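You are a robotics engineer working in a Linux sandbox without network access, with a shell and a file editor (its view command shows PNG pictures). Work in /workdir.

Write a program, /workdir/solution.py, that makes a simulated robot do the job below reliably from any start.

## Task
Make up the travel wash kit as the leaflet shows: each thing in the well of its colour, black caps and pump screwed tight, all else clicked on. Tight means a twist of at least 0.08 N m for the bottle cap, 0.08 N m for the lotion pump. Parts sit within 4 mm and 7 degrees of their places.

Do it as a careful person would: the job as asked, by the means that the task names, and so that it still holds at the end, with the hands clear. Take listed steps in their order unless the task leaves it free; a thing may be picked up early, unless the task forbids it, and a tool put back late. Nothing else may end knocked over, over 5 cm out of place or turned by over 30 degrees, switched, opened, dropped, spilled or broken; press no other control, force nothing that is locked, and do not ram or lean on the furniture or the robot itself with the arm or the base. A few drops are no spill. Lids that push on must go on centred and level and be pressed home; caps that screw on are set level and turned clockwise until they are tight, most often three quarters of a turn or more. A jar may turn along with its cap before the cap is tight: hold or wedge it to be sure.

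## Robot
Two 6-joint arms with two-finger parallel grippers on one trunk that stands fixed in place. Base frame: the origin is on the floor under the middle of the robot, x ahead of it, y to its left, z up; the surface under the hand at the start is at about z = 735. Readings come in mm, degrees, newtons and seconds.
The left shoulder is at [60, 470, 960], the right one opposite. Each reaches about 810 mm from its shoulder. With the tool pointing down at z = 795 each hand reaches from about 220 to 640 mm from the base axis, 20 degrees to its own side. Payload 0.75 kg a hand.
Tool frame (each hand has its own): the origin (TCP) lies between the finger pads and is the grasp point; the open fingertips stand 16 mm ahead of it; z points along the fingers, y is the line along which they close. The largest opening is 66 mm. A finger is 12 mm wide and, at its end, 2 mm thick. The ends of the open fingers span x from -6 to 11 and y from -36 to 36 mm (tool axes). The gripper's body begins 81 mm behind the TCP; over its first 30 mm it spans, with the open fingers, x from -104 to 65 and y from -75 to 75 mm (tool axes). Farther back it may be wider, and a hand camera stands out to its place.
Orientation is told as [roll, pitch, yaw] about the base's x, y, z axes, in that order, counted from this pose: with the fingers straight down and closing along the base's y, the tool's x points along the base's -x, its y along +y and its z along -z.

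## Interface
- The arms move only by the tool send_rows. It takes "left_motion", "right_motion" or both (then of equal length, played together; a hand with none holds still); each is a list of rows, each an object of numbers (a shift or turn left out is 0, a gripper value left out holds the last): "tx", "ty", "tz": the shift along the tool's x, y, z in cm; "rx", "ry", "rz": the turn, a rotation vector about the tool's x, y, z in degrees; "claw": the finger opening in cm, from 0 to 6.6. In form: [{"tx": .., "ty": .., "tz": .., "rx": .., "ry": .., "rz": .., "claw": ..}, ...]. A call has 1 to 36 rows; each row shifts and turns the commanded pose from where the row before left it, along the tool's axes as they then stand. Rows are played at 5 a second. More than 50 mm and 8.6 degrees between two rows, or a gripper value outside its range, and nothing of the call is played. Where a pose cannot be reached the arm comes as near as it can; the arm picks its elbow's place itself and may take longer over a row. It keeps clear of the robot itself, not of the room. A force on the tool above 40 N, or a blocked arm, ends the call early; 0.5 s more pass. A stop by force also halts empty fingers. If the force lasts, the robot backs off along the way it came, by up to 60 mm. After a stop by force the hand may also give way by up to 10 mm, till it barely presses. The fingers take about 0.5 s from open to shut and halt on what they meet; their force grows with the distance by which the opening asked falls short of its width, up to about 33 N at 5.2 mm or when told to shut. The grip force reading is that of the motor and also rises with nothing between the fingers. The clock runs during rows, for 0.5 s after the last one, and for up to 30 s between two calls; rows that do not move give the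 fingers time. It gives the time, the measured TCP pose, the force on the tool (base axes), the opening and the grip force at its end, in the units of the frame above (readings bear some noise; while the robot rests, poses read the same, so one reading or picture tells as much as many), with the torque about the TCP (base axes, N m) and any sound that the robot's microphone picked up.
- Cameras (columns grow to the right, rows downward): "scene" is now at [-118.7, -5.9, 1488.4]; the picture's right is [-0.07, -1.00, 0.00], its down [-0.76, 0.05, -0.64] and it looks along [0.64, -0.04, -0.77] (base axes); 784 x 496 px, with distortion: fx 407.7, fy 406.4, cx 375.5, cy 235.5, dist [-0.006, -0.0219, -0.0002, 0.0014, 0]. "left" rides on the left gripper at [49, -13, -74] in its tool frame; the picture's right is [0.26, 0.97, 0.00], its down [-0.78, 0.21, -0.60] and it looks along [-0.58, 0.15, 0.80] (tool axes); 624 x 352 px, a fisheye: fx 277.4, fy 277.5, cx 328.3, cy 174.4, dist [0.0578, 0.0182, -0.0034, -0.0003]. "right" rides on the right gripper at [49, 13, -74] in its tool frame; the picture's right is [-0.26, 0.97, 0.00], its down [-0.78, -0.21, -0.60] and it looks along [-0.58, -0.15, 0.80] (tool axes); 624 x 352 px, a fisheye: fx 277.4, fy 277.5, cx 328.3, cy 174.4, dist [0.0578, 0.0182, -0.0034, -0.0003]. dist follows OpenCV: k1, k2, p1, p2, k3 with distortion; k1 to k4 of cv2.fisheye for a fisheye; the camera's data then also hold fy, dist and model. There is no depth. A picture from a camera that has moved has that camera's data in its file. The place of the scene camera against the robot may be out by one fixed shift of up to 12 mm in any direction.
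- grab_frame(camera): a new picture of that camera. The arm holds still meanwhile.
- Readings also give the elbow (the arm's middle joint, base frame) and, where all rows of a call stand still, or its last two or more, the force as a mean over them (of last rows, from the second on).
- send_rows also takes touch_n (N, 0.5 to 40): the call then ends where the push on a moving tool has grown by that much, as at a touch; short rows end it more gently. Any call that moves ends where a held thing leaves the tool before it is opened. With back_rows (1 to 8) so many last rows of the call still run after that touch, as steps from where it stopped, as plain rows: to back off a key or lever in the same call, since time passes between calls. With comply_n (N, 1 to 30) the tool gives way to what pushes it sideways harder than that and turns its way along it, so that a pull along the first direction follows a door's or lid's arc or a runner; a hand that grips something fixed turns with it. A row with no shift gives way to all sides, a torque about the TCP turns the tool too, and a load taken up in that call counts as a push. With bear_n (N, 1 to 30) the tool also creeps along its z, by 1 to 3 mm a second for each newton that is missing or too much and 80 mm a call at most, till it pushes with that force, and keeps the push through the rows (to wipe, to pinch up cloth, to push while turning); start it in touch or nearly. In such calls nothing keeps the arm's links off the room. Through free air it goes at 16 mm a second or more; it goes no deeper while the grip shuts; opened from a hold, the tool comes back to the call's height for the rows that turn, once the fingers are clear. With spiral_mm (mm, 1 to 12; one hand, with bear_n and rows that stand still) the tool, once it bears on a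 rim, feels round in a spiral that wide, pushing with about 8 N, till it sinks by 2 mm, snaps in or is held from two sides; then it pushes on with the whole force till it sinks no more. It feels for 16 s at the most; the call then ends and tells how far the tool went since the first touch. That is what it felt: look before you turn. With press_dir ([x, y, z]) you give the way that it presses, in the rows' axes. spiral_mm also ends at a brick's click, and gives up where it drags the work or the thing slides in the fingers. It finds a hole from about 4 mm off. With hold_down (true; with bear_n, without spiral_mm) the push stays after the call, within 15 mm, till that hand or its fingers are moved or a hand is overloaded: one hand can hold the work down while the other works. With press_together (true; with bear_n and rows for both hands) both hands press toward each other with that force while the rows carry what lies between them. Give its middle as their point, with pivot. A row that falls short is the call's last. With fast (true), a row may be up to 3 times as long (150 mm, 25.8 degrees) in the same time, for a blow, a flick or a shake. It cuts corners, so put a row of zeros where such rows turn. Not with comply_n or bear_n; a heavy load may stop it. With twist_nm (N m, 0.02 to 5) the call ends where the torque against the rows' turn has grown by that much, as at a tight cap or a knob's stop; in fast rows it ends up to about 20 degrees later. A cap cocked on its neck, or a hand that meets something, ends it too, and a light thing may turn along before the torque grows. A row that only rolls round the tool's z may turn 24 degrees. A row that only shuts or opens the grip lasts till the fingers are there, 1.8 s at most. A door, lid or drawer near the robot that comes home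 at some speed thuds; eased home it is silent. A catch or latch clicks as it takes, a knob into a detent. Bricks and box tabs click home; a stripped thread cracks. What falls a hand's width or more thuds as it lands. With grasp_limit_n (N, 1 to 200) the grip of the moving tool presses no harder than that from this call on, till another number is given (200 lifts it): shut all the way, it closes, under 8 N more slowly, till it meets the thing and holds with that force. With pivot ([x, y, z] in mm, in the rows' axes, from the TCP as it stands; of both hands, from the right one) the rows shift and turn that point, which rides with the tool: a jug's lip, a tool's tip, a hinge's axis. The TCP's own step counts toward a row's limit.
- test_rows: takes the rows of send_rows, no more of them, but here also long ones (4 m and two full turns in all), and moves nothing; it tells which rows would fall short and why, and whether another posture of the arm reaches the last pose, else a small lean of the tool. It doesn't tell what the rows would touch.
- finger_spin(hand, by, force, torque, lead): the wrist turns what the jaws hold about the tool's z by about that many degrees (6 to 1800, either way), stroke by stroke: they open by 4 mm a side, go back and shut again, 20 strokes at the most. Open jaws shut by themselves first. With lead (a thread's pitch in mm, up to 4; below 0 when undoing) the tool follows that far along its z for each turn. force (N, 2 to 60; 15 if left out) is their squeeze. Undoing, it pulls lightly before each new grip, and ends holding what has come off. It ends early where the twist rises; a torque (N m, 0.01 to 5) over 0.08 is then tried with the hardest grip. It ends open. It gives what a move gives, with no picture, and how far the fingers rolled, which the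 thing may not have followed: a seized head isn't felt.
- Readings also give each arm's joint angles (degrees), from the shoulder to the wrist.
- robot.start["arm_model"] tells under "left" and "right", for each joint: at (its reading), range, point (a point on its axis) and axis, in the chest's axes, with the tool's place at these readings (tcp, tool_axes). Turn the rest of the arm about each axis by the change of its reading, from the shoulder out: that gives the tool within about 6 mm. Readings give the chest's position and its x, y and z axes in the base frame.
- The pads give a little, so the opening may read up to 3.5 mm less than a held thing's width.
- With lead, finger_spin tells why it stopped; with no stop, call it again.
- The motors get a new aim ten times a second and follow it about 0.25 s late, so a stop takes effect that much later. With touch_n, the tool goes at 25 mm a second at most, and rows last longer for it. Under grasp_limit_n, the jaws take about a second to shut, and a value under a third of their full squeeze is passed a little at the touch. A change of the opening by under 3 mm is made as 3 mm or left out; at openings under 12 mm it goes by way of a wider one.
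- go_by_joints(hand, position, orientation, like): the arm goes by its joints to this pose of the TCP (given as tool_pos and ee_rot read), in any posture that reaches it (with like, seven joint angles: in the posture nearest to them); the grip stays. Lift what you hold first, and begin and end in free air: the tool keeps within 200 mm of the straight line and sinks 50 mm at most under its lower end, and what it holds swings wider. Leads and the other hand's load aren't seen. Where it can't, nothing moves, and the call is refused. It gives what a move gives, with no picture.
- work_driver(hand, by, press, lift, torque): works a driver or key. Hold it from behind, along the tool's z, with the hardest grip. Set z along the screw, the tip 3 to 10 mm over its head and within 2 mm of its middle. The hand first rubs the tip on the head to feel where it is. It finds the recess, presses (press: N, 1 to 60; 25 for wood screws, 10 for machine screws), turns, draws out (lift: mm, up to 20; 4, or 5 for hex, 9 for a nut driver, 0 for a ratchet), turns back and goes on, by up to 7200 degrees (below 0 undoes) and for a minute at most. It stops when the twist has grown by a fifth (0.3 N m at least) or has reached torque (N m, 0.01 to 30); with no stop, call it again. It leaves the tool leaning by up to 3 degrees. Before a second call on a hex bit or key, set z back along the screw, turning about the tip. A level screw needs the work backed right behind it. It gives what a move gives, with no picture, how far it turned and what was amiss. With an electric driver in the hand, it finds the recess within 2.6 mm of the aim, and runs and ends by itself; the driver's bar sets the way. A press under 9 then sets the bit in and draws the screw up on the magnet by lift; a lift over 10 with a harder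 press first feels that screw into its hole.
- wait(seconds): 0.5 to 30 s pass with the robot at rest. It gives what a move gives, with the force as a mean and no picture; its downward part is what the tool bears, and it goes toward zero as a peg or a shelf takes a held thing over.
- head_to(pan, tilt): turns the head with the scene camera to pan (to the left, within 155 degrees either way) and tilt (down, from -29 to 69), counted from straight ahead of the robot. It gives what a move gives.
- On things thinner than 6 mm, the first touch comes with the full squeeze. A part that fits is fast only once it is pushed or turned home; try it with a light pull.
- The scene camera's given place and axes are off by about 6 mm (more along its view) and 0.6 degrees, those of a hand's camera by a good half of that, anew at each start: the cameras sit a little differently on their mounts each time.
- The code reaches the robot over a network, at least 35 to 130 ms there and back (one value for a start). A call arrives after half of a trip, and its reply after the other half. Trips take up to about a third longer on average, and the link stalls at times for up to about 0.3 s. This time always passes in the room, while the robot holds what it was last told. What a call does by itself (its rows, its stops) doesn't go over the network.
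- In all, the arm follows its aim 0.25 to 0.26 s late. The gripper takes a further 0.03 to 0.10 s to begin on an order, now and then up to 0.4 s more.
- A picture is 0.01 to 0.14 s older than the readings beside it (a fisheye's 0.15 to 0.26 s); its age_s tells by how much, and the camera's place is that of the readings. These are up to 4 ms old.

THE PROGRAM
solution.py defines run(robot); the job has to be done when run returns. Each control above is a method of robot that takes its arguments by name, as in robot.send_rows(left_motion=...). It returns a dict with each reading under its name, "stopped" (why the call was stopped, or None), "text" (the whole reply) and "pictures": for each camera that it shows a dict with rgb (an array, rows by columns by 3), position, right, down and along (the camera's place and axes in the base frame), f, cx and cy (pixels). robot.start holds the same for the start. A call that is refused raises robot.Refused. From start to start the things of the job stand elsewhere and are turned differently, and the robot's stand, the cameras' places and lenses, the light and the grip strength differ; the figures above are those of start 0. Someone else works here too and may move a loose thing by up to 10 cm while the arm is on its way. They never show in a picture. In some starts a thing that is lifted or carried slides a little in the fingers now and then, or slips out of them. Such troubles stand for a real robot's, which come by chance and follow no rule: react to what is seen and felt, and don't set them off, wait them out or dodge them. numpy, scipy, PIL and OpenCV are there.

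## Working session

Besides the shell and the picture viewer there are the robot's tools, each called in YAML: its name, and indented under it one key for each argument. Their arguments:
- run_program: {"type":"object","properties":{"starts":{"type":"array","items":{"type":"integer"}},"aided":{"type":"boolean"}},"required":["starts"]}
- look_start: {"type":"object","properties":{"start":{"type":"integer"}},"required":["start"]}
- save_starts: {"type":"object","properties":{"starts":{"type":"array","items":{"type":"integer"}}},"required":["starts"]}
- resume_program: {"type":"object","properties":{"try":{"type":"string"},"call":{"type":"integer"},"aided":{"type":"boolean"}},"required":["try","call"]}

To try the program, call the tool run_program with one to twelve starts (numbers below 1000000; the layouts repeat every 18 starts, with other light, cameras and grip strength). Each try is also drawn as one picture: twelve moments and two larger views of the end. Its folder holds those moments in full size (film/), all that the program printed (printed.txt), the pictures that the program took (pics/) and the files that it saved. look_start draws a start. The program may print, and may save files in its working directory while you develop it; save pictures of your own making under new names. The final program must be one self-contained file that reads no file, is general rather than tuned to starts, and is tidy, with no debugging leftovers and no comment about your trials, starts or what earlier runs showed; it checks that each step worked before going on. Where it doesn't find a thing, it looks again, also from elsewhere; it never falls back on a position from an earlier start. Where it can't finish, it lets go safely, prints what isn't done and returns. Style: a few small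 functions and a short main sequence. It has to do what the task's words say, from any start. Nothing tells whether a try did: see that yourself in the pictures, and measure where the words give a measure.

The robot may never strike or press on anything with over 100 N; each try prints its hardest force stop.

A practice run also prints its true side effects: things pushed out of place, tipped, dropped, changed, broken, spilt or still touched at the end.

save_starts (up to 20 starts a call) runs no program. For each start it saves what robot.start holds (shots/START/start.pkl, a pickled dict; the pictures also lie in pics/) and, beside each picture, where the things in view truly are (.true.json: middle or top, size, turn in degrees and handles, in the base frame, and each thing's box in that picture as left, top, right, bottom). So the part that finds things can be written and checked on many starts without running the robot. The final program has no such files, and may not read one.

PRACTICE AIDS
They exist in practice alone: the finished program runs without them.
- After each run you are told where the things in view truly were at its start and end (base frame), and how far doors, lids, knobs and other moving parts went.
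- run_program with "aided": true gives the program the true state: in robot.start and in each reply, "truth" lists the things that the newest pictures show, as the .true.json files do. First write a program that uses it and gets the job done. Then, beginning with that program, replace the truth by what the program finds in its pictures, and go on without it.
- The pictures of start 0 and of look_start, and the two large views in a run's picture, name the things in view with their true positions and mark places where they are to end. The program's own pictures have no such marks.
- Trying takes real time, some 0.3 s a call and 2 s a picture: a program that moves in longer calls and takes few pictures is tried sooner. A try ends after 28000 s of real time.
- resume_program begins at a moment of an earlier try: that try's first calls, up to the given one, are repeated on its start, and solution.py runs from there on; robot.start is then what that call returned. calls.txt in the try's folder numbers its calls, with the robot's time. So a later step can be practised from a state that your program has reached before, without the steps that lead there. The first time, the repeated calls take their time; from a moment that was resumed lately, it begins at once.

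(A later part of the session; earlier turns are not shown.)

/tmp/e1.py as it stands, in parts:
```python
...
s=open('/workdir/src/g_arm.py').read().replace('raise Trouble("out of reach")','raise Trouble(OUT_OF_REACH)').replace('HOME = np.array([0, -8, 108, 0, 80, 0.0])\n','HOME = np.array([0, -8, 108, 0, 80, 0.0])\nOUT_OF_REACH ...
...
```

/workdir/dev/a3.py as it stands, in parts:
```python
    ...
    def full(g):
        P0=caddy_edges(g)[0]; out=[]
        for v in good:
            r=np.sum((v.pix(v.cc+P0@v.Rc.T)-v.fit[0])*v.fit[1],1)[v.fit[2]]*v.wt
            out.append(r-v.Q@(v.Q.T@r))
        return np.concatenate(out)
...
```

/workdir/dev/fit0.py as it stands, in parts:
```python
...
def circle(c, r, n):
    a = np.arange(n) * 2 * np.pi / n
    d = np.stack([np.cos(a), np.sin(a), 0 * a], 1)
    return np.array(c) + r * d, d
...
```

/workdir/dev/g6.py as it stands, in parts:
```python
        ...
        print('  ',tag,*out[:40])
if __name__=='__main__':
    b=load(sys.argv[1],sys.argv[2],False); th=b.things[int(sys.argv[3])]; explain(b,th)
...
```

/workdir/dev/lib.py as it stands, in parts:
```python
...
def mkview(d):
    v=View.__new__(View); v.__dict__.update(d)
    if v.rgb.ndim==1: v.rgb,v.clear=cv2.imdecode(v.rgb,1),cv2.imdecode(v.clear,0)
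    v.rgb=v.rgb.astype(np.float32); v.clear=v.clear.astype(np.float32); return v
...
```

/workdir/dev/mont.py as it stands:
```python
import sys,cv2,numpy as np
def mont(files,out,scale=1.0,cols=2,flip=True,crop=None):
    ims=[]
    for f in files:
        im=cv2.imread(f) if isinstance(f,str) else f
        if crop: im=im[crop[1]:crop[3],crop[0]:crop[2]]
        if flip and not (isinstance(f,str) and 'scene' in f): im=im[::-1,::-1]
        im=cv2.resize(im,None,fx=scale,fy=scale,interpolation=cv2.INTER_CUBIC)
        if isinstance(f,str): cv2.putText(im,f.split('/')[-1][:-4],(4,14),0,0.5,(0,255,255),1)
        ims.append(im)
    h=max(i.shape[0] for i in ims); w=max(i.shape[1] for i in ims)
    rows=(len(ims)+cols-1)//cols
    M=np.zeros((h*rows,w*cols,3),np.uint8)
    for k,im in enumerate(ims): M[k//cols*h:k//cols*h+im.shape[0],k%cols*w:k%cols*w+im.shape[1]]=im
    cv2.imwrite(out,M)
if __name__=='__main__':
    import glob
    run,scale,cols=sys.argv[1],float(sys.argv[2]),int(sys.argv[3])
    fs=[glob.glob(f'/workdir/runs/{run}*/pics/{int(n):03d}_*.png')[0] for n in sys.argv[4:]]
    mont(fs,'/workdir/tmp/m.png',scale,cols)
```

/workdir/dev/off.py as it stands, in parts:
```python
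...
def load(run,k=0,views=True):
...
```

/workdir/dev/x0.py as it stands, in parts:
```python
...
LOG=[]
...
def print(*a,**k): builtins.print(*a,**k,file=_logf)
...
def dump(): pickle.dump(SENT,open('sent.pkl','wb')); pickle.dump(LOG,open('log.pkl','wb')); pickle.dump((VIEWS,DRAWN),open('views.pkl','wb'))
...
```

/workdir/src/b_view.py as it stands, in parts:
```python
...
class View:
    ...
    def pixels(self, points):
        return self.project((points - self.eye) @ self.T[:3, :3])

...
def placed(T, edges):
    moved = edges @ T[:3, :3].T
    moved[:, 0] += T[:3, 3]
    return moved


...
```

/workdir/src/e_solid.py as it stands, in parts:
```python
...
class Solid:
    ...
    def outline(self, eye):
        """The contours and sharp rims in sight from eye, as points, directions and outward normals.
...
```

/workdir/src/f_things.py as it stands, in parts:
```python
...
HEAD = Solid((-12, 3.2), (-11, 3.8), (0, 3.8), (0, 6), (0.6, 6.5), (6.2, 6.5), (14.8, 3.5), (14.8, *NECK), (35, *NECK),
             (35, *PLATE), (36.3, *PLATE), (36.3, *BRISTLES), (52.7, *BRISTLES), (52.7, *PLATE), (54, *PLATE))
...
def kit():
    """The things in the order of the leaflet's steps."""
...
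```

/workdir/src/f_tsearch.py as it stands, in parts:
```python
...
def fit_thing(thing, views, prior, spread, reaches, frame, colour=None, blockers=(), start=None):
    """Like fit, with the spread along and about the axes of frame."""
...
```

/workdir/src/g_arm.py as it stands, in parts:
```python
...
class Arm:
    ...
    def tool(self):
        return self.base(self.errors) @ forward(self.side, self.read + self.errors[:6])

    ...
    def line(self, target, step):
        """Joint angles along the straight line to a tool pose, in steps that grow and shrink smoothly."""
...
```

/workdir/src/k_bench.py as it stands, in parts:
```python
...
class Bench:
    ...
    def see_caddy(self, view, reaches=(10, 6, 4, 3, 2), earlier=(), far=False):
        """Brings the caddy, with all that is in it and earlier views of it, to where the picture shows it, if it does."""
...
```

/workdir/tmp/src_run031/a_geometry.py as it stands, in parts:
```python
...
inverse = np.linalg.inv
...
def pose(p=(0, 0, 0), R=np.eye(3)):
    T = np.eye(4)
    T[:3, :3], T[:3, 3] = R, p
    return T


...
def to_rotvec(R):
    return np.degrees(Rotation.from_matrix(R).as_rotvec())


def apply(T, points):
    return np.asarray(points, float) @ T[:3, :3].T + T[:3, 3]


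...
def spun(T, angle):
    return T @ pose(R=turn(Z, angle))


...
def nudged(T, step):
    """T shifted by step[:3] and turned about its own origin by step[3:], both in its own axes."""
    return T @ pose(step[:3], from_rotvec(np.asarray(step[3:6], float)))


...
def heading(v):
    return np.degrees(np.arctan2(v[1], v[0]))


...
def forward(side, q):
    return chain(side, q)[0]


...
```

View /workdir/tmp/m.png

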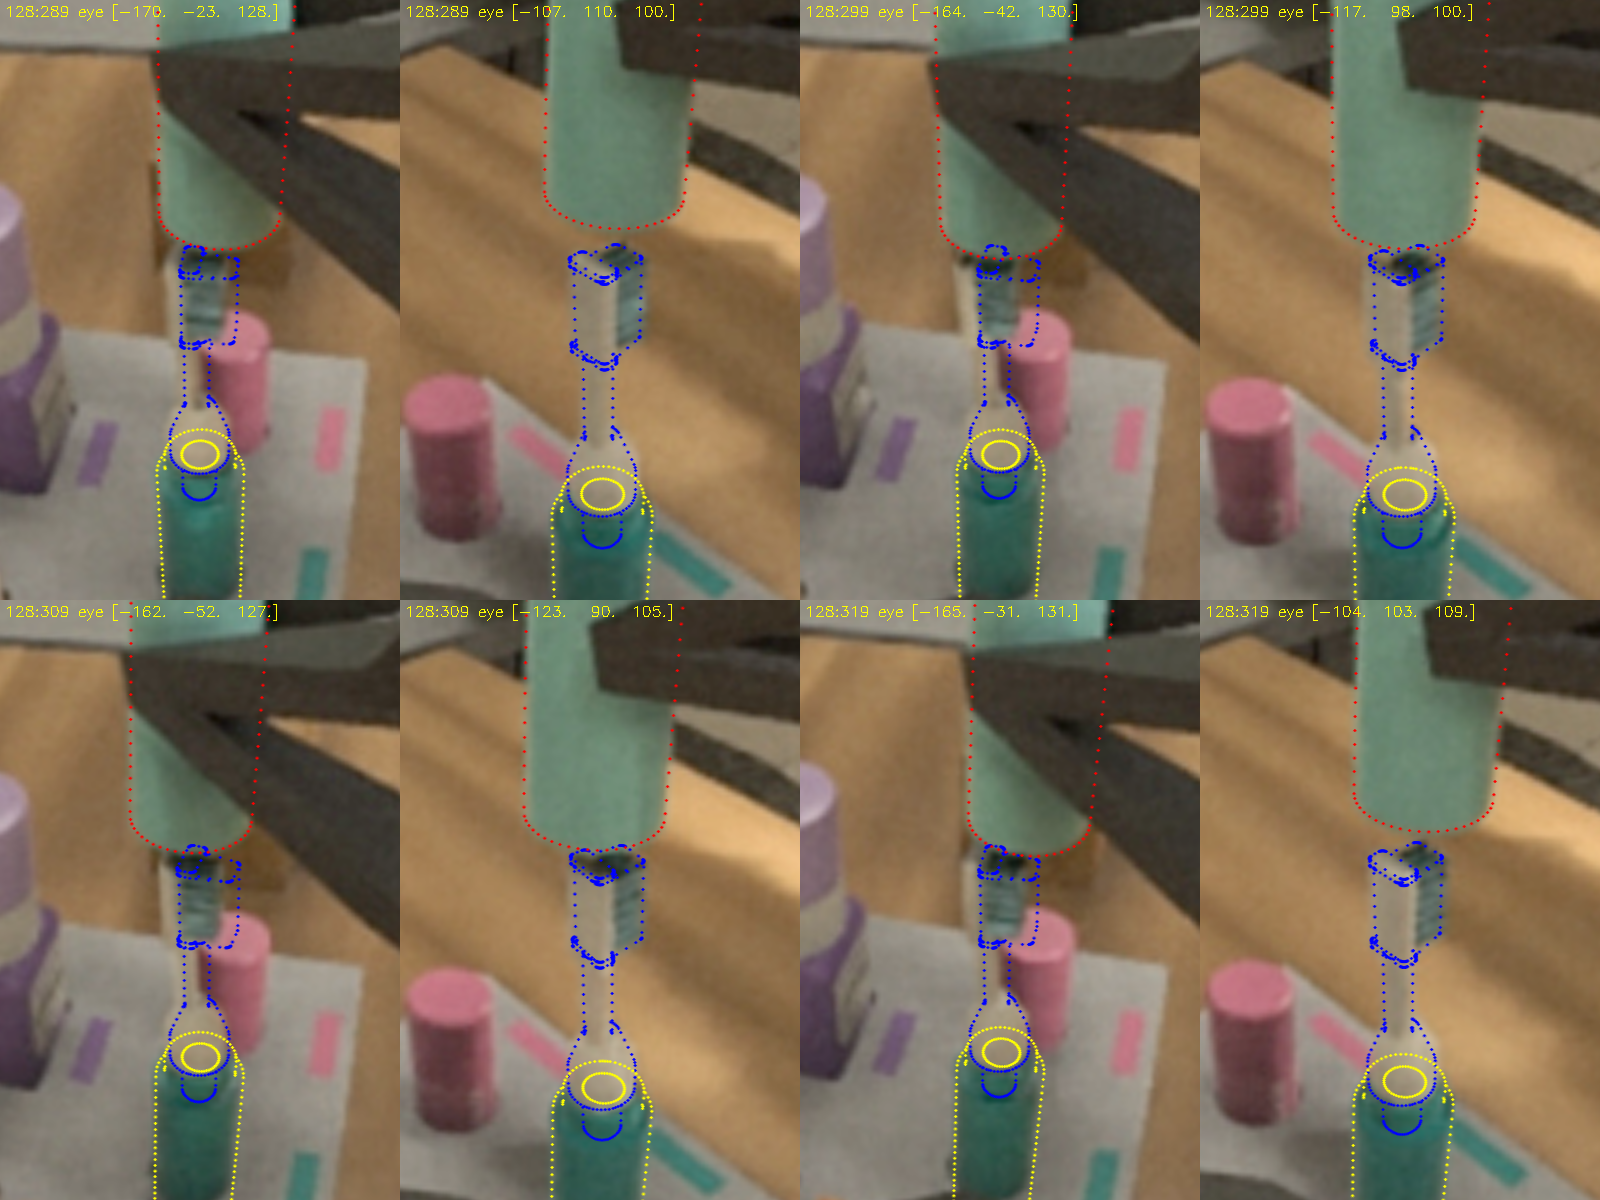

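```bash
cd /workdir && sed -n 1,150p src/k_bench.py; sed -n 215,260p src/k_bench.py; sed -n 125,200p src/f_things.py; sed -n 60,110p src/f_tsearch.py
```

```text
# ---------------------------------------------------------------- what is where

FOUND, CERTAIN = 0.47, 0.8  # the worth of a fit
SURVEY_SPOTS = [(600, 330), (350, 330), (330, 80), (330, -80), (350, -330), (600, -330)]


def levelled(caddy):
    return pose([*caddy[:2, 3], TABLE_Z + CADDY_HEIGHT], turn(Z, heading(caddy[:3, 0])))


class Bench:
    def __init__(self, robot):
        self.robot = robot
        self.arms = [Arm(robot, side) for side in ("left", "right")]
        self.caddy, self.stand = Thing("caddy", box(*CADDY_HALF, -CADDY_HEIGHT, 0)), Thing("stand", STAND)
        self.things, self.strangers, self.fixtures = kit(), neighbours_things(), []
        self.scene = self.ours = self.theirs = self.hold = self.helper = None

    def obstacles(self, *but):
        hand = arm_at(self.helper.side, self.helper.tool, self.helper.width) if self.helper else []
        return [t for t in [*FURNITURE, self.caddy, self.stand, *self.fixtures, *self.strangers, *self.things, *hand]
                if t.T is not None and t not in but]

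    def blockers(self, *but):
        return self.obstacles(*FURNITURE, *but)

    @property
    def free_arms(self):
        return [arm for arm in self.arms if arm is not self.helper]

    @property
    def uppermost(self):
        return list({thing.lowest: thing for thing in self.things}.values())

    def clear_way(self, arm=None):
        """Parks the free arms, but for this one."""
        for other in self.free_arms:
            if other is not arm:
                park(other, self.obstacles())

    def seat(self, thing):
        if not thing.base:
            return self.caddy.T @ pose([*WELLS[thing.colour][:2], thing.level])
        T = thing.base.T @ pose(thing.level * Z)
        return spun(T, heading((inverse(T) @ self.caddy.T)[:3, 0]))

    def entry(self, thing):
        """How far above its seat the thing meets what is there."""
        seat = self.seat(thing)[:3, 3]
        tops = [apply(t.T, t.shape.high * Z) for t in self.things if t.placed]
        highest = max([self.caddy.T[2, 3]] + [top[2] for top in tops if np.linalg.norm(top[:2] - seat[:2]) < 15])
        return highest - seat[2] - thing.shape.low

    def scene_picture(self, grey=(1, 1, 1)):
        self.clear_way()
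        return View(self.robot.grab_frame(camera="scene")["pictures"]["scene"], grey)

    def look_at(self, point, distance, sights, extra=(), looks=USUAL_LOOKS):
        """A picture of the point from the hand that can look at it most nearly along one of the lines of sight."""
        obstacles, options = self.obstacles() + list(extra), []
        for arm, farther in itertools.product(self.free_arms, (0, 30, 70, 130)):
            effort = farther / 300 + 0.1 * is_parked(arm)
            for q, sight, hiding in viewpoints(arm, point, distance + farther, obstacles, looks):
                askew = min(np.linalg.norm(sight - unit(wanted)) for wanted in sights)
                options.append((askew + 0.8 * hiding + effort + 0.05 * min(posture_cost(q), 20), arm, q))
        for _, arm, q in sorted(options, key=lambda option: option[0])[:60:4]:
            self.clear_way(arm)
            with contextlib.suppress(NoWay):
                travel(arm, q, obstacles, width=66)
                arm.send([{}])
                return arm.look()
        raise Trouble("no hand has room to look at it")

    def add_view(self, views, point, sights, looks=USUAL_LOOKS):
        """Adds a close look at a point over the caddy to the views."""
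        views.append(self.look_at(point, 185, sights, looks=looks))
        self.see_caddy(views[-1], earlier=views[:-1], far=True)

    def find_caddy(self):
        """Turns the head until it has the caddy in sight; returns the picture and the caddy's pose in it."""
        for pan in (0, 20, -20):
            self.robot.head_to(pan=pan, tilt=48)
            view = self.scene_picture()
            guess = search_caddy(view, levelled(spun(pose(480 * X), -90)), 260, range(-20, 21, 4), (1,))
            seen, share, _ = fit_caddy(view, guess, (8, 8, 8, 0.6, 0.6, 3), (4, 3, 2, 2))
            print("   scene caddy", seen[:3, 3], round(share, 2))  #DBG
            if share > 0.6:
                return view, seen
        raise Trouble("the caddy is not in sight")

    def set_up(self):
        """Finds the caddy and what is fixed round it, and brings the cameras and both arms into one frame."""
        self.scene, seen = self.find_caddy()
        self.scene.grey = caddy_grey(self.scene, seen)
        self.caddy.T = levelled(seen)
        self.scene.T = self.caddy.T @ inverse(seen) @ self.scene.T
        own, other = search_leaflets(self.scene, self.caddy.T)
        self.fixtures = [own, other, Thing("wall", box(100, 2000, 0, 2000), T=pose([own.T[0, 3] + 295, 0, 0]))]
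        step = calibrate(self.arms, self.caddy.T, self.obstacles() + [UNSEEN]) @ inverse(self.caddy.T)
        for item in [self.scene, self.caddy, *self.fixtures]:
            item.T = step @ item.T
        on_table, aside = TABLE[..., 0] > own.T[0, 3] - 335, other.T[1, 3] - TABLE[..., 1]
        self.ours, self.theirs = on_table & (aside > 170), on_table & (aside < 350)
        self.search(self.things + self.strangers, self.hand_views([UNSEEN]))

    def hand_views(self, extra=()):
        return [self.look_at(np.array([x, y, TABLE_Z]), 300, [0.6 * X - Z], extra) for x, y in SURVEY_SPOTS]

    def search(self, things, views):
        """Looks for the things in the scene and these views, those that are least easy to mistake first."""
        views = [self.scene, *views]
        things = sorted(things, key=lambda t: ([t.shape is late for late in (HEAD, NOZZLE, PUMP, TUBE)],
                                               t in self.strangers, t.colour in ("white", "black"), -t.shape.radius))
        for thing in 2 * things:
            if thing.T is None:
                known = self.blockers(self.fixtures[-1], *[self.stand] * (thing.shape is HEAD))
                thing.T = search(thing, views, known, self.theirs if thing in self.strangers else self.ours)
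                print("   search", thing.name, *[f"{f[0]:.2f}@{f[1][0, 3]:.0f},{f[1][1, 3]:.0f}t{tilt(f[1]):.0f}" for f in search.found[:2]], "NONE" * (thing.T is None))  #DBG
                if thing.shape is HEAD and thing.T is not None and not thing.lies:
                    self.stand.T = thing.T @ inverse(HEAD_IN_STAND)

    def survey(self, closely=False):
        """Follows the caddy and finds the loose things that have moved, if need be with the hands' cameras."""
        view = self.scene_picture(self.scene.grey)
        view.T, self.scene = self.scene.T, view
        if not self.see_caddy(view, (4, 3, 2, 2), far=True):
            raise Trouble("the caddy is not in sight")
        loose = [t for t in self.things if not t.placed]
        for thing in loose:
            if thing.T is not None and thing.shape is not HEAD and has_gone(thing, view, self.blockers(thing)):
                thing.T = None
            thing.strayed |= thing.T is None
        if not closely:
            self.search([t for t in loose if t.T is None], [])
        if missing := [t for t in loose if t.T is None]:
            self.search(missing, self.hand_views([UNSEEN]))

    def move_caddy(self, step, views=()):
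        for item in [self.caddy, *views] + [t for t in self.things if t.placed]:
            item.T = step @ item.T

    def see_caddy(self, view, reaches=(10, 6, 4, 3, 2), earlier=(), far=False):
        """Brings the caddy, with all that is in it and earlier views of it, to where the picture shows it, if it does."""
        def guesses():
            yield from (spun(levelled(self.caddy.T), yaw) for yaw in (0, -4, 4))
            if far:
                yield search_caddy(view, levelled(self.caddy.T), 120, range(-30, 31, 3), (1,))

        for guess in guesses():
            step = guess @ inverse(self.caddy.T)
def fit_thing(thing, views, prior, spread, reaches, frame, colour=None, blockers=(), start=None):
    """Like fit, with the spread along and about the axes of frame."""
    inner = inverse(frame) @ prior

    def outline(eye):
        return placed(inner, thing.outline(apply(inverse(inner), eye)))

    start = None if start is None else start @ inverse(inner)
    T, share, count = fit(views, outline, frame, spread, reaches, colour, blockers, start)
    return T @ inner, share, count


def fit_loose(thing, views, prior, reaches, **options):
    """Fits a thing that may have slid or turned, but stays as level as it is."""
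    lean = 1.5 if thing.shape is HEAD else 0.7
    yaw = 10 if thing.square or tilt(prior) > 45 else 3 * (thing.shape is HEAD)
    frame = pose(apply(prior, thing.shape.middle))
    return fit_thing(thing, views, prior, (8, 8, 1.5, lean, lean, yaw), reaches, frame, **options)


def nearest_views(views, points, n):
    def coarseness(view):
        return np.linalg.norm(view.eye - points.mean(0)) / view.focal[0] / (view.sees(points).mean() ** 3 + 1e-3)

    return sorted(views, key=coarseness)[:n]


def outline_match(thing, T, views, known):
    """The pose near T that fits the edges in the best of the views, and how well it does."""
    views = nearest_views(views, apply(T, thing.shape.hull()), 3)
    if thing.shape is HEAD and tilt(T) < 45:
        return best_fit(fit(views, stand_outline, spun(T, yaw), (4, 4, 1, 0, 0, 4), (5, 3, 2), blockers=known)
                        for yaw in range(-126, -53, 8))
    return best_fit(fit_loose(thing, [view], spun(T, yaw), (8, 5, 3, 2), colour=thing.colour, blockers=known)
                    for view in views for yaw in range(0, 90 if thing.square and tilt(T) < 45 else 1, 23))


def stand_outline(eye):
    """The edges of the brush head and its stand, in the head's frame."""
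    head = HEAD.outline(eye)
    return np.vstack([head[head[:, 0, 2] > 0], placed(inverse(HEAD_IN_STAND), STAND.outline(apply(HEAD_IN_STAND, eye)))])


def labels_along_y(thing, T, views):
    """T turned so that a bottle's labels are on its y faces."""
    def plainness(T):
        total = 0.0
        for view, side in itertools.product(views, (1, -1)):
            face = apply(T, [(x, side * 17, z) for x in (-5, 0, 5) for z in (39, 45, 51)])
            facing = max(unit(view.eye - face[4]) @ T[:3, 1] * side, 0)
            total += facing ** 2 * view.sees(face) @ (sample(view.likeness[thing.colour], view.pixels(face)) - 0.4)
```

```bash
cd /workdir && grep -n "^def \|^class " src/b_view.py src/e_solid.py; awk '/^def find_edges/,0' src/b_view.py | head -110
```

```text
src/b_view.py:9:def picture_pose(picture):
src/b_view.py:14:class View:
src/b_view.py:77:def ramp(values, none, full):
src/b_view.py:81:def spread_out(image):
src/b_view.py:85:def sample(image, uv):
src/b_view.py:95:def find_edges(view, edges, reach, likeness=None):
src/b_view.py:124:def unblocked(view, points, blockers):
src/b_view.py:134:def robust_fit(errors, spread, scale, start):
src/b_view.py:148:def fit(views, outline, prior, spread, reaches=(6, 4, 3, 2), colour=None, blockers=(), start=None):
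src/b_view.py:183:def worth(fitted):
src/b_view.py:187:def best_fit(fits, enough=1.0):
src/b_view.py:197:def placed(T, edges):
src/b_view.py:203:def line_edges(a, b, outward, step=4.0):
src/b_view.py:208:def rectangle_edges(centre, half, corner, axes=(X, Y)):
src/b_view.py:214:def circle_edges(centre, radius, n=24):
src/e_solid.py:3:class Solid:
src/e_solid.py:55:def cylinder(radius, height):
src/e_solid.py:59:def box(half_x, half_y, low, high):
src/e_solid.py:63:def bottle(neck):
src/e_solid.py:68:def jar(radius, bevel, shoulder, neck, height, bore):
src/e_solid.py:73:def clearances(poses, clusters, obstacles, limit=25.0):
def find_edges(view, edges, reach, likeness=None):
    """Looks across each edge (point, direction, outward normal) for the step in the picture.

    Returns where it lies, the normal in the picture, whether the place is in sight and whether a step
    was found. With likeness, a map of the model's colour, only steps with that colour inside count.
    """
    points, along, outward = edges[:, 0], edges[:, 1], edges[:, 2]
    uv = view.pixels(points)
    tangent = unit(view.pixels(points + 0.2 * along) - uv)
    normal = tangent[:, ::-1] * [1, -1]
    normal *= np.where(np.sum(normal * (view.pixels(points + 0.2 * outward) - uv), 1) < 0, -1, 1)[:, None]
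    offsets = np.arange(-reach - 2, reach + 2.01, 0.5)
    across = uv[:, None] + offsets[:, None] * normal[:, None]
    profile = sum(sample(view.rgb, across + k * tangent[:, None]) for k in (-1, 0, 1)) / 3
    step = np.linalg.norm(profile[:, 4:] - profile[:, :-4], axis=2)
    across, offsets = across[:, 2:-2], offsets[2:-2]
    peak = np.zeros(step.shape, bool)
    peak[:, 1:-1] = (step[:, 1:-1] >= step[:, 2:]) & (step[:, 1:-1] >= step[:, :-2]) & (step[:, 1:-1] > 5)
    score = peak * np.sqrt(step) * np.exp(-0.5 * (offsets / reach) ** 2) * (sample(view.clear, across) > 0.99)
    if likeness is not None:
        inside, outside = (sample(likeness, across + k * normal[:, None]) for k in (-2, 2))
        score *= (inside > 0.15) * (inside + np.maximum(inside - outside, 0))
    best = np.clip(score.argmax(1), 1, len(offsets) - 2)
    a, b, c = (step[np.arange(len(best)), best + k] for k in (-1, 0, 1))
    offset = offsets[best] + np.clip(0.25 * (a - c) / np.minimum(a - 2 * b + c, -1e-6), -0.5, 0.5)
    in_sight = sample(view.clear, uv) > 0.99
    return uv + offset[:, None] * normal, normal, in_sight, in_sight & (score.max(1) > 0)


def unblocked(view, points, blockers):
    """Which of the points no other thing hides."""
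    rays = points[:, None] + unit(view.eye - points)[:, None] * np.arange(1, 100, 4)[:, None]
    free = np.ones(len(points), bool)
    for thing in blockers:
        if len(points) and thing.distance(rays[::9, ::3]).min() < 25:
            free &= thing.distance(rays).min(1) > 1.5
    return free


def robust_fit(errors, spread, scale, start):
    """The parameters that bring errors(parameters) to zero, in spite of outliers, with a prior spread."""
    free = np.flatnonzero(spread)
    x = np.array(start, float)
    for k in range(8):
        r = errors(x)
        if k % 4 == 0:
            J = np.column_stack([(errors(x + 0.01 * np.eye(len(x))[i]) - r) / 0.01 for i in free])
        weight = 1 / (1 + (r / scale) ** 2) / max(scale, 0.7) ** 2
        prior = np.asarray(spread, float)[free] ** -2
        x[free] -= np.linalg.solve(J.T @ (J * weight[:, None]) + np.diag(prior), J.T @ (r * weight) + prior * x[free])
    return x


def fit(views, outline, prior, spread, reaches=(6, 4, 3, 2), colour=None, blockers=(), start=None):
    """The pose at which outline(eye) lies on the pictures' edges, and the share and number of points found.

    spread tells how far the pose may be from prior along and about its own axes; 0 holds it. Edges may
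    seem to lie a little farther out than they do, and earlier pictures a little off the last one.
    """
    step = np.eye(4) if start is None else inverse(prior) @ start
    x = np.r_[step[:3, 3], to_rotvec(step[:3, :3]), np.zeros(1 + 2 * len(views))]
    spread = np.r_[spread, 0.15, [0.4] * (2 * len(views) - 2), 0, 0]
    x, share, count = x * (spread > 0), 0.0, 0
    for reach in reaches:
        T, matches, weights, in_sight = nudged(prior, x), [], [], 0
        for k, view in enumerate(views):
            edges = outline(apply(inverse(T), view.eye))
            edges = edges[unblocked(view, apply(T, edges[:, 0]), blockers)]
            if len(edges):
                likeness = view.likeness[colour] if colour else None
                uv, normal, seen, found = find_edges(view, placed(T, edges), reach, likeness)
                matches.append((view, edges[found, 0], uv[found], normal[found], 7 + 2 * k))
                weights.extend(np.linalg.norm(edges[found, 2], axis=1))
                in_sight += np.linalg.norm(edges[seen, 2], axis=1).sum()
        if len(weights) < 8:
            return prior, 0.0, 0

        def errors(x):
            T = nudged(prior, x)
            return np.concatenate([np.sum((view.pixels(apply(T, points)) + x[k:k + 2] - uv) * normal, 1) + x[6]
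                                   for view, points, uv, normal, k in matches])

        x = robust_fit(errors, spread, reach / 5, x)
        agree = np.abs(errors(x)) < 1.0
        share, count = agree @ weights / in_sight, agree.sum()
    return nudged(prior, x), share, count


def worth(fitted):
    return fitted[1] * fitted[2] / (fitted[2] + 10)


def best_fit(fits, enough=1.0):
    """The best of the fits, or the first that is good enough."""
    tried = []
    for fitted in fits:
        tried.append(fitted)
        if worth(fitted) > enough:
            break
    return max(tried, key=worth)


def placed(T, edges):
    moved = edges @ T[:3, :3].T
    moved[:, 0] += T[:3, 3]
    return moved


def line_edges(a, b, outward, step=4.0):
    n = max(2, round(np.linalg.norm(b - a) / step) + 1)
```

```bash
cd /workdir && cat > dev/t7.py <<'E'
# collects the brush cover's attempts into tmp/tube.pkl
import sys,re; sys.path.insert(0,'/workdir/dev')
from off import *
SH=[(0,0),(0, 0), (1, 0), (-1, 0), (0.5, 0.9), (-0.5, -0.9), (2, 0), (-2, 0), (0, 0)]
rows=[]
for run in sorted(sum((glob.glob('/workdir/runs/'+a) for a in sys.argv[1:]),[])):
    try: V,D=pickle.load(open(run+'/views.pkl','rb')); LOG=pickle.load(open(run+'/log.pkl','rb'))
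    except Exception: continue
    downs=[l for l in LOG if 'down' in l[0]]; di=-1; k=-1; sec=''; att=0; first=True; cur=None; last={}
    for l in open(run+'/log.txt'):
        if l.startswith('====='): sec=l
        if '^o' in l:
            k+=1; last[D[k][1]]=(D[k][0],D[k][2],int(l.split()[1]))
        if 'gripped' in l: att=0; first=True; cur=None
        if 'blocked' in l and '#o' in l: att+=1; first=True; cur=None
        if 'plan' in l: final='True' in l
        if l.strip().startswith('down'):
            di+=1
            if 'brush cover' in sec and final and 'toothbrush head' in last:
                head=last['toothbrush head'][1]
                d=downs[di][1]; tool=forward(d['side'],d['q']); tg=d['target']; s=SH[min(att,8)]
                shift=2.4*(s[0]*np.cross(Z,tg[:3,1])+s[1]*tg[:3,1]); seat=apply(head,-5.7*Z)
                m=apply(inverse(head),apply(tool@inverse(tg),seat+shift))
                if first and m[2]>45 and last['brush cover'][0]==last['toothbrush head'][0]:
                    j=last['toothbrush head'][0]
                    if V[j]['side']!=d['side']:
                        cur=dict(run=run.split('/')[-1],att=att,m=m,end=m,o=last['toothbrush head'][2],head=head,handle=last['toothbrush handle'][1],tube=last['brush cover'][1],views=V[j-1:j+1]); rows.append(cur)
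                first=False
                if cur: cur['end']=m
pickle.dump(rows,open('/workdir/tmp/tube.pkl','wb'))
print(len(rows),sum(r['end'][2]<45 for r in rows))
E
python3 dev/t7.py '03[0-4]_*' '029_*'
cat > dev/t8.py <<'E'
import sys,re; sys.path.insert(0,'/workdir/dev')
from off import *
np.set_printoptions(precision=1,suppress=True,linewidth=200)
rows=pickle.load(open('/workdir/tmp/tube.pkl','rb')); b=None; out=[]
for r in rows:
    if b is None or b.run.split('/')[-1]!=r['run']:
        b=load(r['run'],'brush cover',views=False)
    handle,head,tube=b.things[11],b.things[15],b.things[16]
    views=[mkview(v) for v in r['views']]
    tube.T=r['tube']
    b.see_caddy(views[0]); b.see_caddy(views[1],earlier=views[:1])
    handle.T,head.T,tube.T=r['handle'],r['head'],r['tube']
    r['T']=[v.T for v in views]; r['blockers']=[(i,t.T) for i,t in enumerate(b.things) if t is not head]; r['caddy']=b.caddy.T
pickle.dump(rows,open('/workdir/tmp/tube.pkl','wb'))
E
time python3 dev/t8.py | tail -3; cat dev/lib.py
```

```text
142 40
      caddy [-0.4 -0.5 -0.3] [ 0.   0.  -0.2] 0.96 130
      caddy [0.2 0.8 0.2] [-0.   0.   0.1] 0.97 239
      caddy [-0.1 -1.2 -0.1] [ 0.  -0.  -0.1] 0.97 125
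import glob, pickle, sys, time, json
for _f in sorted(glob.glob('/workdir/src/*.py')): exec(compile(open(_f).read(), _f, 'exec'))
sys.path.insert(0,'/workdir/dev')
from mont import mont
np.set_printoptions(precision=2, suppress=True, linewidth=200)
def reading_pose(side, r):
    return pose(r[side+'_tool_pos'], Rotation.from_euler('xyz', r[side+'_ee_rot'], degrees=True).as_matrix() @ DOWN)
def reading_q(side, r):
    q=np.delete(np.array(r[side+'_joint angles']),2)*([-1,1,1,-1,1,-1] if side=='left' else 1)
    return q
def truth_caddy(truth):
    t=[t for t in truth if 'caddy' in t['name']][0]
    return pose(np.array(t['centre'])+[0,0,16],turn(Z,t['yaw']))
def mkview(d):
    v=View.__new__(View); v.__dict__.update(d)
    if v.rgb.ndim==1: v.rgb,v.clear=cv2.imdecode(v.rgb,1),cv2.imdecode(v.clear,0)
    v.rgb=v.rgb.astype(np.float32); v.clear=v.clear.astype(np.float32); return v
def survey_data(S):
    run=sorted(glob.glob(f'/workdir/runs/02[1-9]_start{S}/data.pkl'))[-1][:-9]
    D=pickle.load(open(run+'/data.pkl','rb')); V,_=pickle.load(open(run+'/views.pkl','rb')); D['views']=[mkview(v) for v in V]; return D
def sv(S):
    D=pickle.load(open(f'/workdir/tmp/sv{S}.pkl','rb')); D['views']=[mkview(v) for v in D['views']]; return D
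def reg_scene(D,k=1,C=None):
    v=View(D['scene'][k][0])
    G=search_caddy(v,pose([480,0,767],turn(Z,-90)),220,range(-20,21,4),(1,))
    T,share,n=fit_caddy(v,G,(8,8,8,.6,.6,3),(4,3,2,2)); v.T=(D['caddy'] if C is None else C)@inverse(T)@v.T; return v
def overlay(v,edges,scale=2,colour=(255,0,0),im=None):
    if im is None: im=cv2.resize(np.clip((v.rgb[...,::-1]/255)**.8*255,0,255).astype(np.uint8),None,fx=scale,fy=scale,interpolation=cv2.INTER_CUBIC)
    for u in v.pixels(edges[:,0])*scale+(scale-1)/2: cv2.circle(im,(int(u[0]*16),int(u[1]*16)),12,colour,-1,cv2.LINE_AA,4)
    return im
def true_things(D):
    """things with true poses in the calibrated frame"""
    truth=list(D['truth'])
    for tr in [x[1] for x in D['scene']]+D['hand_truth']:
        for t in tr:
            if not any(t['name']==u['name'] and np.linalg.norm(np.subtract(t['centre'],u['centre']))<5 for u in truth): truth.append(t)
    things=kit(); used=set(); S=D['caddy']@inverse(truth_caddy(truth))
    for th in things:
        for i,t in enumerate(truth):
            if t['name']==th.name and i not in used:
                used.add(i); c=np.array(t['centre'])
                if t['tilt']>45: th.T=S@pose(c,turn(Z,t['yaw'])@turn(Y,90))@pose(-Z*(th.shape.low+th.shape.high)/2)
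                else: th.T=S@pose([c[0],c[1],788 if 'head' in th.name else TABLE_Z],turn(Z,t['yaw']))
                th.truth=t; break
    return things
real	0m19.486s
user	0m18.586s
sys	0m0.356s
```

```bash
cd /workdir && cat > dev/t9.py <<'E'
import sys,re; sys.path.insert(0,'/workdir/dev')
from off import *
np.set_printoptions(precision=1,suppress=True,linewidth=200)
rows=pickle.load(open('/workdir/tmp/tube.pkl','rb'))
things=kit(); head=things[15]
lean=float(sys.argv[1]); st=float(sys.argv[2])
pts=[]
for r in rows:
    views=[mkview(v) for v in r['views']]
    for v,T in zip(views,r['T']): v.T=T
    for i,T in r['blockers']: things[i].T=T
    bl=[things[i] for i,T in r['blockers'] if T is not None]
    seat=r['handle']@pose(71*Z); seat=spun(seat,heading((inverse(seat)@r['head'])[:3,0]))
    starts=[r['head']]+[nudged(seat,(0,0,0,a,b,0)) for a in (-st,0,st) for b in (-st,0,st)]
    fits=[fit_thing(head,views,seat,(.3,.3,.2,lean,lean,3),(8,6,4,3,2) if i==0 else (3,2,2),seat,blockers=bl,start=s) for i,s in enumerate(starts)]
    f=max(fits,key=worth); T=f[0]
    m=apply(inverse(T)@r['head'],r['m']); ok=r['end'][2]<45
    print(r['run'][-3:],r['att'],r['o'],r['m'],'->',m,'PASS' if ok else 'BLOCK %.1f'%r['end'][2],round(fits[0][1],2),round(f[1],2),to_rotvec((inverse(seat)@T)[:3,:3]))
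    pts.append((r['m'],m,ok,r['end'][2]))
im=np.full((700,1400,3),255,np.uint8)
for k in (0,1):
    for g in range(-7,8):
        cv2.line(im,(700*k+350+50*g,0),(700*k+350+50*g,700),(220,220,220) if g else (0,0,0)); cv2.line(im,(700*k,350-50*g),(700*k+700,350-50*g),(220,220,220) if g else (0,0,0))
    for p in pts: cv2.circle(im,(int(700*k+350+50*p[k][0]),int(350-50*p[k][1])),5,(0,160,0) if p[2] else (0,0,255) if p[3]>54.7 else (255,0,255),-1)
cv2.imwrite('/workdir/tmp/m.png',im)
E
time python3 dev/t9.py 3 3.5 > tmp/t9.txt; grep -E "^(128|131|134|138|133|129|135|136|139)" tmp/t9.txt | awk 'NR%2==0' | head -50
```

```text
128 1 299 [-1.3 -1.4 57.2] -> [-1.  -3.9 57. ] BLOCK 57.2 0.56 0.67 [-3.7  1.7  1.8]
128 3 319 [-1.7 -3.6 57.2] -> [-0.5 -5.2 56.4] BLOCK 57.4 0.63 0.8 [-4.7  0.5 -1.2]
128 5 340 [-2.6 -1.9 57.1] -> [ 1.8 -6.6 56.9] BLOCK 57.0 0.6 0.64 [-5.1 -2.  -0.7]
128 1 371 [-0.4 -0.9 57. ] -> [ 0.9 -3.7 56.7] BLOCK 56.8 0.62 0.79 [-3.8  0.8  1.5]
128 3 391 [-2.4 -2.9 57.4] -> [-0.9 -4.  57.1] BLOCK 57.2 0.7 0.71 [-3.2  1.  -4.1]
128 5 412 [-3.5 -1.3 56.8] -> [-3.7 -1.2 56.8] BLOCK 56.5 0.62 0.66 [-1.4  2.1 -1.4]
128 1 442 [-0.6 -0.9 57.3] -> [-1.2 -0.6 57.2] BLOCK 57.4 0.68 0.72 [-1.6  2.4  0.8]
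128 3 463 [-1.9 -2.7 57.2] -> [-0.6 -4.3 56.5] BLOCK 56.8 0.59 0.74 [-4.1 -0.8  2.4]
128 5 483 [-2.6 -1.8 55.6] -> [-3.1 -1.7 55.6] BLOCK 55.5 0.68 0.69 [-1.   3.3 -0.9]
128 1 513 [-1.9 -1.1 57.2] -> [-1.1 -3.7 56.8] BLOCK 56.8 0.63 0.7 [-4.4  1.1 -0. ]
128 3 534 [-1.5 -2.9 57.4] -> [-0.5 -4.5 56.7] BLOCK 57.2 0.67 0.81 [-4.2  1.3 -0.2]
128 5 555 [-2.3 -1.6 56.7] -> [-1.3 -3.8 56.6] BLOCK 56.6 0.63 0.72 [-4.5  0.5  2.2]
129 1 295 [ 0.4 -1.9 54.7] -> [ 0.2 -2.  54.7] PASS 0.71 0.71 [-1.   0.8  1. ]
131 1 315 [ 1.  -1.1 56.4] -> [ 3.6 -3.3 56. ] BLOCK 56.4 0.68 0.7 [-2.2 -0.8  1.5]
131 3 338 [-0.3  0.9 56.7] -> [-1.3  1.4 56.7] BLOCK 56.5 0.64 0.66 [0.6 3.5 1. ]
131 5 362 [ 0.8 -0.4 56.5] -> [ 0.3 -0.2 56.6] BLOCK 56.1 0.72 0.72 [ 0.3  2.2 -1.3]
131 1 396 [-0.1 -0.5 56.3] -> [ 0.5 -0.8 56.3] BLOCK 56.4 0.65 0.76 [-1.2  0.2  0.1]
131 3 420 [ 1.5  1.3 53.6] -> [ 0.7  1.7 53.7] BLOCK 53.4 0.76 0.77 [-0.6  2.1  0.8]
131 5 445 [ 1.9  1.  56.8] -> [ 1.6  1.  56.9] BLOCK 56.5 0.63 0.63 [ 0.3  2.5 -0.1]
131 1 476 [-0.4 -2.  56.1] -> [ 2.3 -3.7 55.9] BLOCK 55.6 0.64 0.71 [-1.6 -1.5  0.3]
131 3 501 [ 0.4  2.  54.4] -> [-0.9  2.5 54.3] BLOCK 54.3 0.73 0.74 [ 0.   2.5 -2.1]
131 5 524 [ 2.3  0.2 56.7] -> [ 4.6 -1.1 56.4] BLOCK 56.5 0.68 0.68 [-1.3 -0.3 -0.8]
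131 1 558 [-0.6 -1.9 55.7] -> [-1.6 -1.4 55.6] BLOCK 55.6 0.63 0.69 [ 0.7  2.4 -1.6]
131 3 581 [ 0.2  1.1 52.5] -> [ 2.1 -0.4 52.3] PASS 0.63 0.67 [-1.5 -0.7  3.1]
133 1 287 [ 0.2 -1.1 55.9] -> [ 0.7 -1.7 55.9] BLOCK 55.6 0.65 0.73 [-1.1 -0.2  0.4]
133 3 307 [-0.5  1.1 53.6] -> [ 2.1 -0.7 53.8] PASS 0.64 0.69 [-2.7 -1.9  0.6]
134 1 297 [-0.8 -1.6 56.3] -> [ 1.7 -3.5 56.2] BLOCK 55.6 0.73 0.79 [-2.5 -2.8  4.3]
134 3 317 [-0.1 -3.5 55.8] -> [ 0.5 -4.  55.6] BLOCK 55.4 0.72 0.79 [-0.7 -1.2  3.6]
134 5 337 [-2.4 -2.7 55.8] -> [-0.9 -4.1 55.8] PASS 0.67 0.77 [-1.6 -0.7  3.7]
135 1 284 [ 0.4 -2.1 53.8] -> [ 0.4 -2.2 53.7] PASS 0.82 0.82 [-1.5 -0.4 -0.2]
136 1 265 [-1.3 -1.3 57.4] -> [-1.  -1.8 57.3] PASS 0.59 0.68 [-0.4 -0.4 -0.8]
138 1 405 [-1.3 -0.3 57.2] -> [-0.5 -4.2 56.8] BLOCK 57.1 0.57 0.75 [-4.5  0.7  3.7]
138 3 427 [-1.8 -2.7 56.7] -> [-2.3 -3.4 56.5] BLOCK 56.3 0.68 0.69 [-2.9  1.5 -0.2]
138 5 451 [-2.2  0.7 57.1] -> [-2.5  0.2 57. ] BLOCK 57.2 0.68 0.71 [-2.   0.7 -1.7]
138 1 480 [ 0.8 -0.5 56.7] -> [ 0.8 -1.1 56.6] BLOCK 56.4 0.7 0.7 [-3.4  0.6  2.3]
139 0 250 [ 0.  -0.6 56.5] -> [ 3.2 -2.5 56.3] BLOCK 56.1 0.63 0.76 [-1.6 -1.7  3.3]
real	0m45.161s
user	0m45.255s
sys	0m0.056s
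```

View /workdir/tmp/m.png

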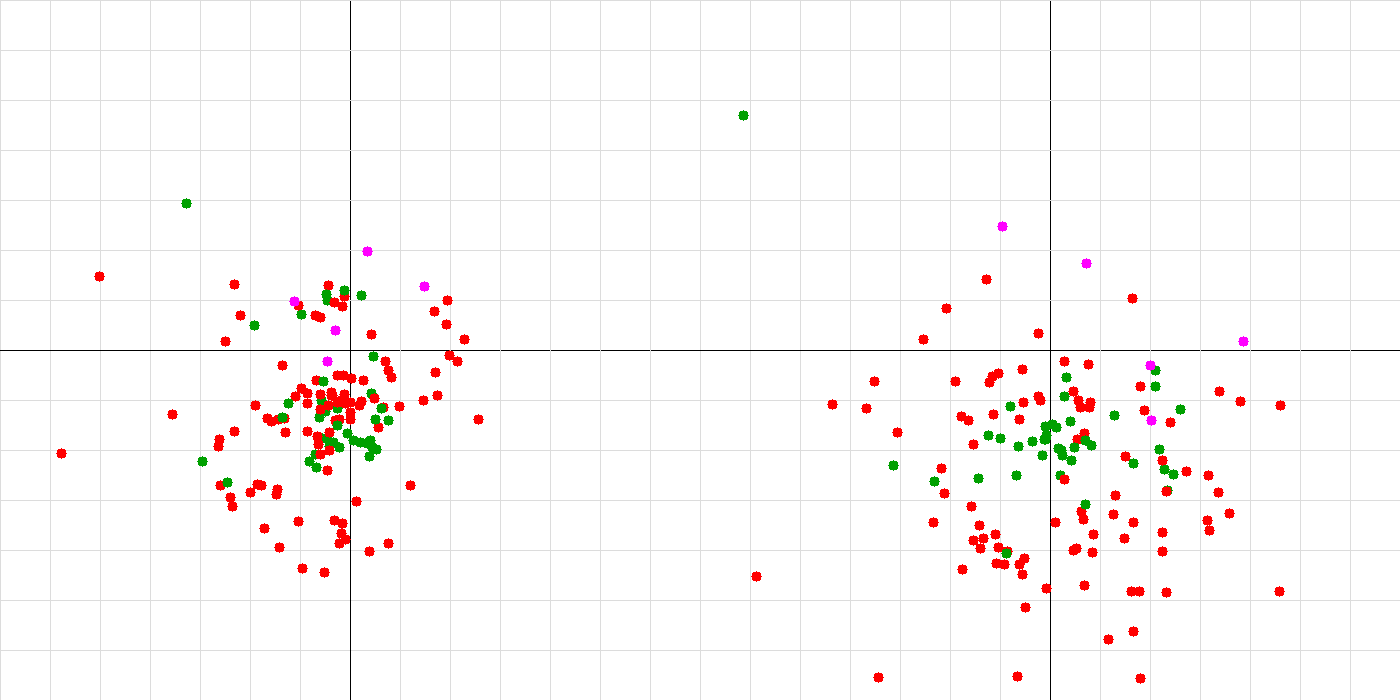

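```bash
cd /workdir && cat > dev/t10.py <<'E'
# all views with a fitted brush head
import sys,re; sys.path.insert(0,'/workdir/dev')
from off import *
np.set_printoptions(precision=0,suppress=True,linewidth=200)
out=[]
for run in sorted(sum((glob.glob('/workdir/runs/'+a) for a in sys.argv[1:]),[])):
    try: V,D=pickle.load(open(run+'/views.pkl','rb'))
    except Exception: continue
    seen={}
    for j,name,T in D:
        if name=='toothbrush head': seen[j]=T
    for j,T in seen.items():
        e=apply(inverse(T),V[j]['T'][:3,3])-40*Z
        out.append((run[-3:],j,T,V[j],np.linalg.norm(e),heading(e),np.degrees(np.arcsin(e[2]/np.linalg.norm(e)))))
pickle.dump(out,open('/workdir/tmp/heads.pkl','wb'))
import collections
c=collections.Counter((int(o[4]//30*30),int(round(o[5]/30)*30),int(round(o[6]/20)*20)) for o in out)
print(sorted(c.items()))
E
python3 dev/t10.py '03[0-4]_*'
```

```text
[((30, -60, 60), 1), ((60, -90, 40), 42), ((60, -90, 60), 13), ((60, -60, 20), 13), ((60, -60, 40), 75), ((60, -60, 60), 3), ((60, -30, 0), 2), ((60, -30, 20), 22), ((60, -30, 40), 1), ((90, -120, 40), 2), ((90, -90, 40), 2), ((90, -90, 60), 13), ((90, -60, 40), 21), ((90, -60, 60), 12), ((90, -30, 20), 4), ((90, -30, 40), 2), ((90, -30, 60), 1), ((120, -120, 40), 2), ((120, -120, 60), 12), ((120, -90, 40), 4), ((120, -90, 60), 16), ((120, -60, 60), 4), ((120, -30, 40), 3), ((150, -150, 40), 2), ((150, -120, 60), 3), ((150, -90, 20), 3), ((150, -90, 40), 6), ((150, -90, 60), 2), ((150, -60, 20), 75), ((150, -60, 40), 28), ((150, -30, 20), 1), ((180, -180, 40), 4), ((180, -150, 20), 1), ((180, -120, 40), 1), ((180, -60, 20), 10), ((180, -60, 40), 3), ((180, -30, 40), 2), ((180, 30, 40), 7), ((180, 90, 40), 8), ((180, 120, 40), 29), ((180, 150, 0), 2), ((180, 150, 40), 239), ((180, 150,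 60), 1), ((180, 180, -20), 1), ((180, 180, 0), 4), ((180, 180, 40), 38), ((210, -180, 0), 1), ((210, -180, 20), 5), ((210, -180, 40), 2), ((210, 150, 0), 2), ((210, 150, 20), 20), ((210, 150, 40), 19), ((210, 180, 0), 1), ((210, 180, 20), 9), ((210, 180, 40), 17), ((240, -180, 40), 7), ((270, 180, 20), 1), ((270, 180, 40), 1)]
```

```bash
cd /workdir && cat > dev/t11.py <<'E'
import sys,re; sys.path.insert(0,'/workdir/dev')
from off import *
H=pickle.load(open('/workdir/tmp/heads.pkl','rb'))
def crop(v,T,S,tag,d):
    c=v.pixels(apply(T,30*Z)); up=v.pixels(apply(T,40*Z))-c; sc=d/30
    ang=np.degrees(np.arctan2(up[0],-up[1]))
    M=cv2.getRotationMatrix2D(tuple(map(float,c)),ang,sc); M[:,2]+=np.array([120,320])-c
    im=cv2.warpAffine(np.clip((v.rgb[...,::-1]/255)**.75*255,0,255).astype(np.uint8),M,(240,640),flags=cv2.INTER_CUBIC); raw=im.copy()
    for u in v.pixels(placed(T,S.outline(apply(inverse(T),v.eye)))[:,0])@M[:,:2].T+M[:,2]: cv2.circle(im,(int(u[0]*16),int(u[1]*16)),14,(255,0,0),-1,cv2.LINE_AA,4)
    cv2.putText(raw,tag,(4,16),0,.5,(0,255,255),1); return np.hstack([raw,im])
if __name__=='__main__':
  ims=[]
  for want in [(70,-30,5),(70,-90,35),(75,-55,25),(190,180,0),(190,180,-20),(190,90,35),(190,150,0),(210,-175,20)]:
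    o=min(H,key=lambda o:abs(o[4]-want[0])/3+abs((o[5]-want[1]+180)%360-180)+abs(o[6]-want[2]))
    ims.append(crop(mkview(o[3]),o[2],HEAD,f'{o[0]} d{o[4]:.0f} az{o[5]:.0f} el{o[6]:.0f}',o[4]))
  cv2.imwrite('/workdir/tmp/m.png',np.vstack([np.hstack(ims[i:i+4]) for i in range(0,len(ims),4)]))
E
python3 dev/t11.py; sed -n 1,72p src/e_solid.py
```

```text
# ---------------------------------------------------------------- shapes

class Solid:
    """A stack of rings (z, half width[, corner radius[, half depth, shift along y]]) with a bore (radius, floor z)."""

    def __init__(self, *rings, bore=None):
        self.rings = np.array([(*r, *(r[1], r[1], 0)[len(r) - 2:]) for r in rings], float)
        self.low, self.high = self.rings[[0, -1], 0]
        self.middle, self.radius = Z * (self.low + self.high) / 2, self.rings[:, 1].max()
        inner = [(self.high, *[bore[0]] * 3, 0), (bore[1], *[bore[0]] * 3, 0)] if bore else []
        rings = np.array([(self.low, 0, 0, 0, 0), *self.rings, *inner, (bore[1] if bore else self.high, 0, 0, 0, 0)])
        z, half, corner, depth, shift = rings.T[..., None]
        a = np.radians(np.arange(3.75, 360, 7.5))
        x = (half - corner) * np.sign(np.cos(a)) + corner * np.cos(a)
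        y = (depth - corner) * np.sign(np.sin(a)) + corner * np.sin(a) + shift
        self.corners = V = np.stack([x, y, z + 0 * x], -1)
        W = np.roll(V, -1, 1)
        N = unit(np.cross(W[1:] - V[:-1], V[1:] - W[:-1]))
        around = np.stack([V[1:-1], W[1:-1], N[:-1], N[1:]], 2)
        upward = np.stack([V[1:], V[:-1], np.roll(N, 1, 1), N], 2)
        self.edges = np.vstack([around.reshape(-1, 4, 3), upward.reshape(-1, 4, 3)])

    def distance(self, points):
        """Roughly how far points lie outside; below 0 inside."""
        z = points[..., 2]
        levels = self.rings[:, 0] + 1e-4 * np.arange(len(self.rings))
        half, corner, depth, shift = (np.interp(z, levels, column) for column in self.rings.T[1:])
        dx, dy = abs(points[..., 0]) - half + corner, abs(points[..., 1] - shift) - depth + corner
        side = np.hypot(np.maximum(dx, 0), np.maximum(dy, 0)) + np.minimum(np.maximum(dx, dy), 0) - corner
        end = np.maximum(self.low - z, z - self.high)
        return np.where((side > 0) & (end > 0), np.hypot(side, end), np.maximum(side, end))

    def outline(self, eye):
        """The contours and sharp rims in sight from eye, as points, directions and outward normals.

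        The normals are short where an edge lies in front of the solid itself, and so may not show.
        """
        a, b, n, m = self.edges.swapaxes(0, 1)
        facing = np.sum(n * (eye - a), 1) > 0, np.sum(m * (eye - a), 1) > 0
        convex = np.sum(np.cross(m, n) * (b - a), 1) > 0
        rim = facing[0] & facing[1] & (np.sum(n * m, 1) < 0.2) & convex
        a, b, n, m = self.edges[(facing[0] != facing[1]) | rim].swapaxes(0, 1)
        counts = np.ceil(np.linalg.norm(b - a, axis=1) / 2.5).astype(int)
        index = np.repeat(np.arange(len(a)), counts)
        share = (np.arange(len(index)) - (np.cumsum(counts) - counts)[index] + 0.5) / counts[index]
        edges = np.stack([a[index] + share[:, None] * (b - a)[index], unit(b - a)[index], unit(n + m)[index]], 1)
        rays = unit(eye - edges[:, :1]) * np.r_[np.geomspace(0.8, 12, 12), 16:72:4][:, None]
        edges[(self.distance(edges[:, :1] - rays) < -0.25).any(1), 2] *= 0.25
        return edges[(self.distance(edges[:, :1] + rays) > -0.25).all(1)]

    def hull(self):
        return self.corners[1:len(self.rings) + 1, ::4].reshape(-1, 3)


def cylinder(radius, height):
    return Solid((0, radius), (height, radius))


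def box(half_x, half_y, low, high):
    return Solid((low, half_x, 0.5, half_y), (high, half_x, 0.5, half_y))


def bottle(neck):
    fillet = [(5 - 5 * np.sin(a), 12 + 5 * np.cos(a), 5 * np.cos(a)) for a in np.radians([87, 60, 30, 0])]
    return Solid(*fillet, *[(66 - z, *rest) for z, *rest in fillet[::-1]], (66, neck), (78, neck), bore=(7.1, 60))


def jar(radius, bevel, shoulder, neck, height, bore):
    return Solid((0, radius - bevel), (bevel, radius), (shoulder - bevel, radius), (shoulder, radius - bevel),
                 (shoulder, neck), (height - 0.5, neck), (height, neck - 0.5), bore=(bore, 5))
```

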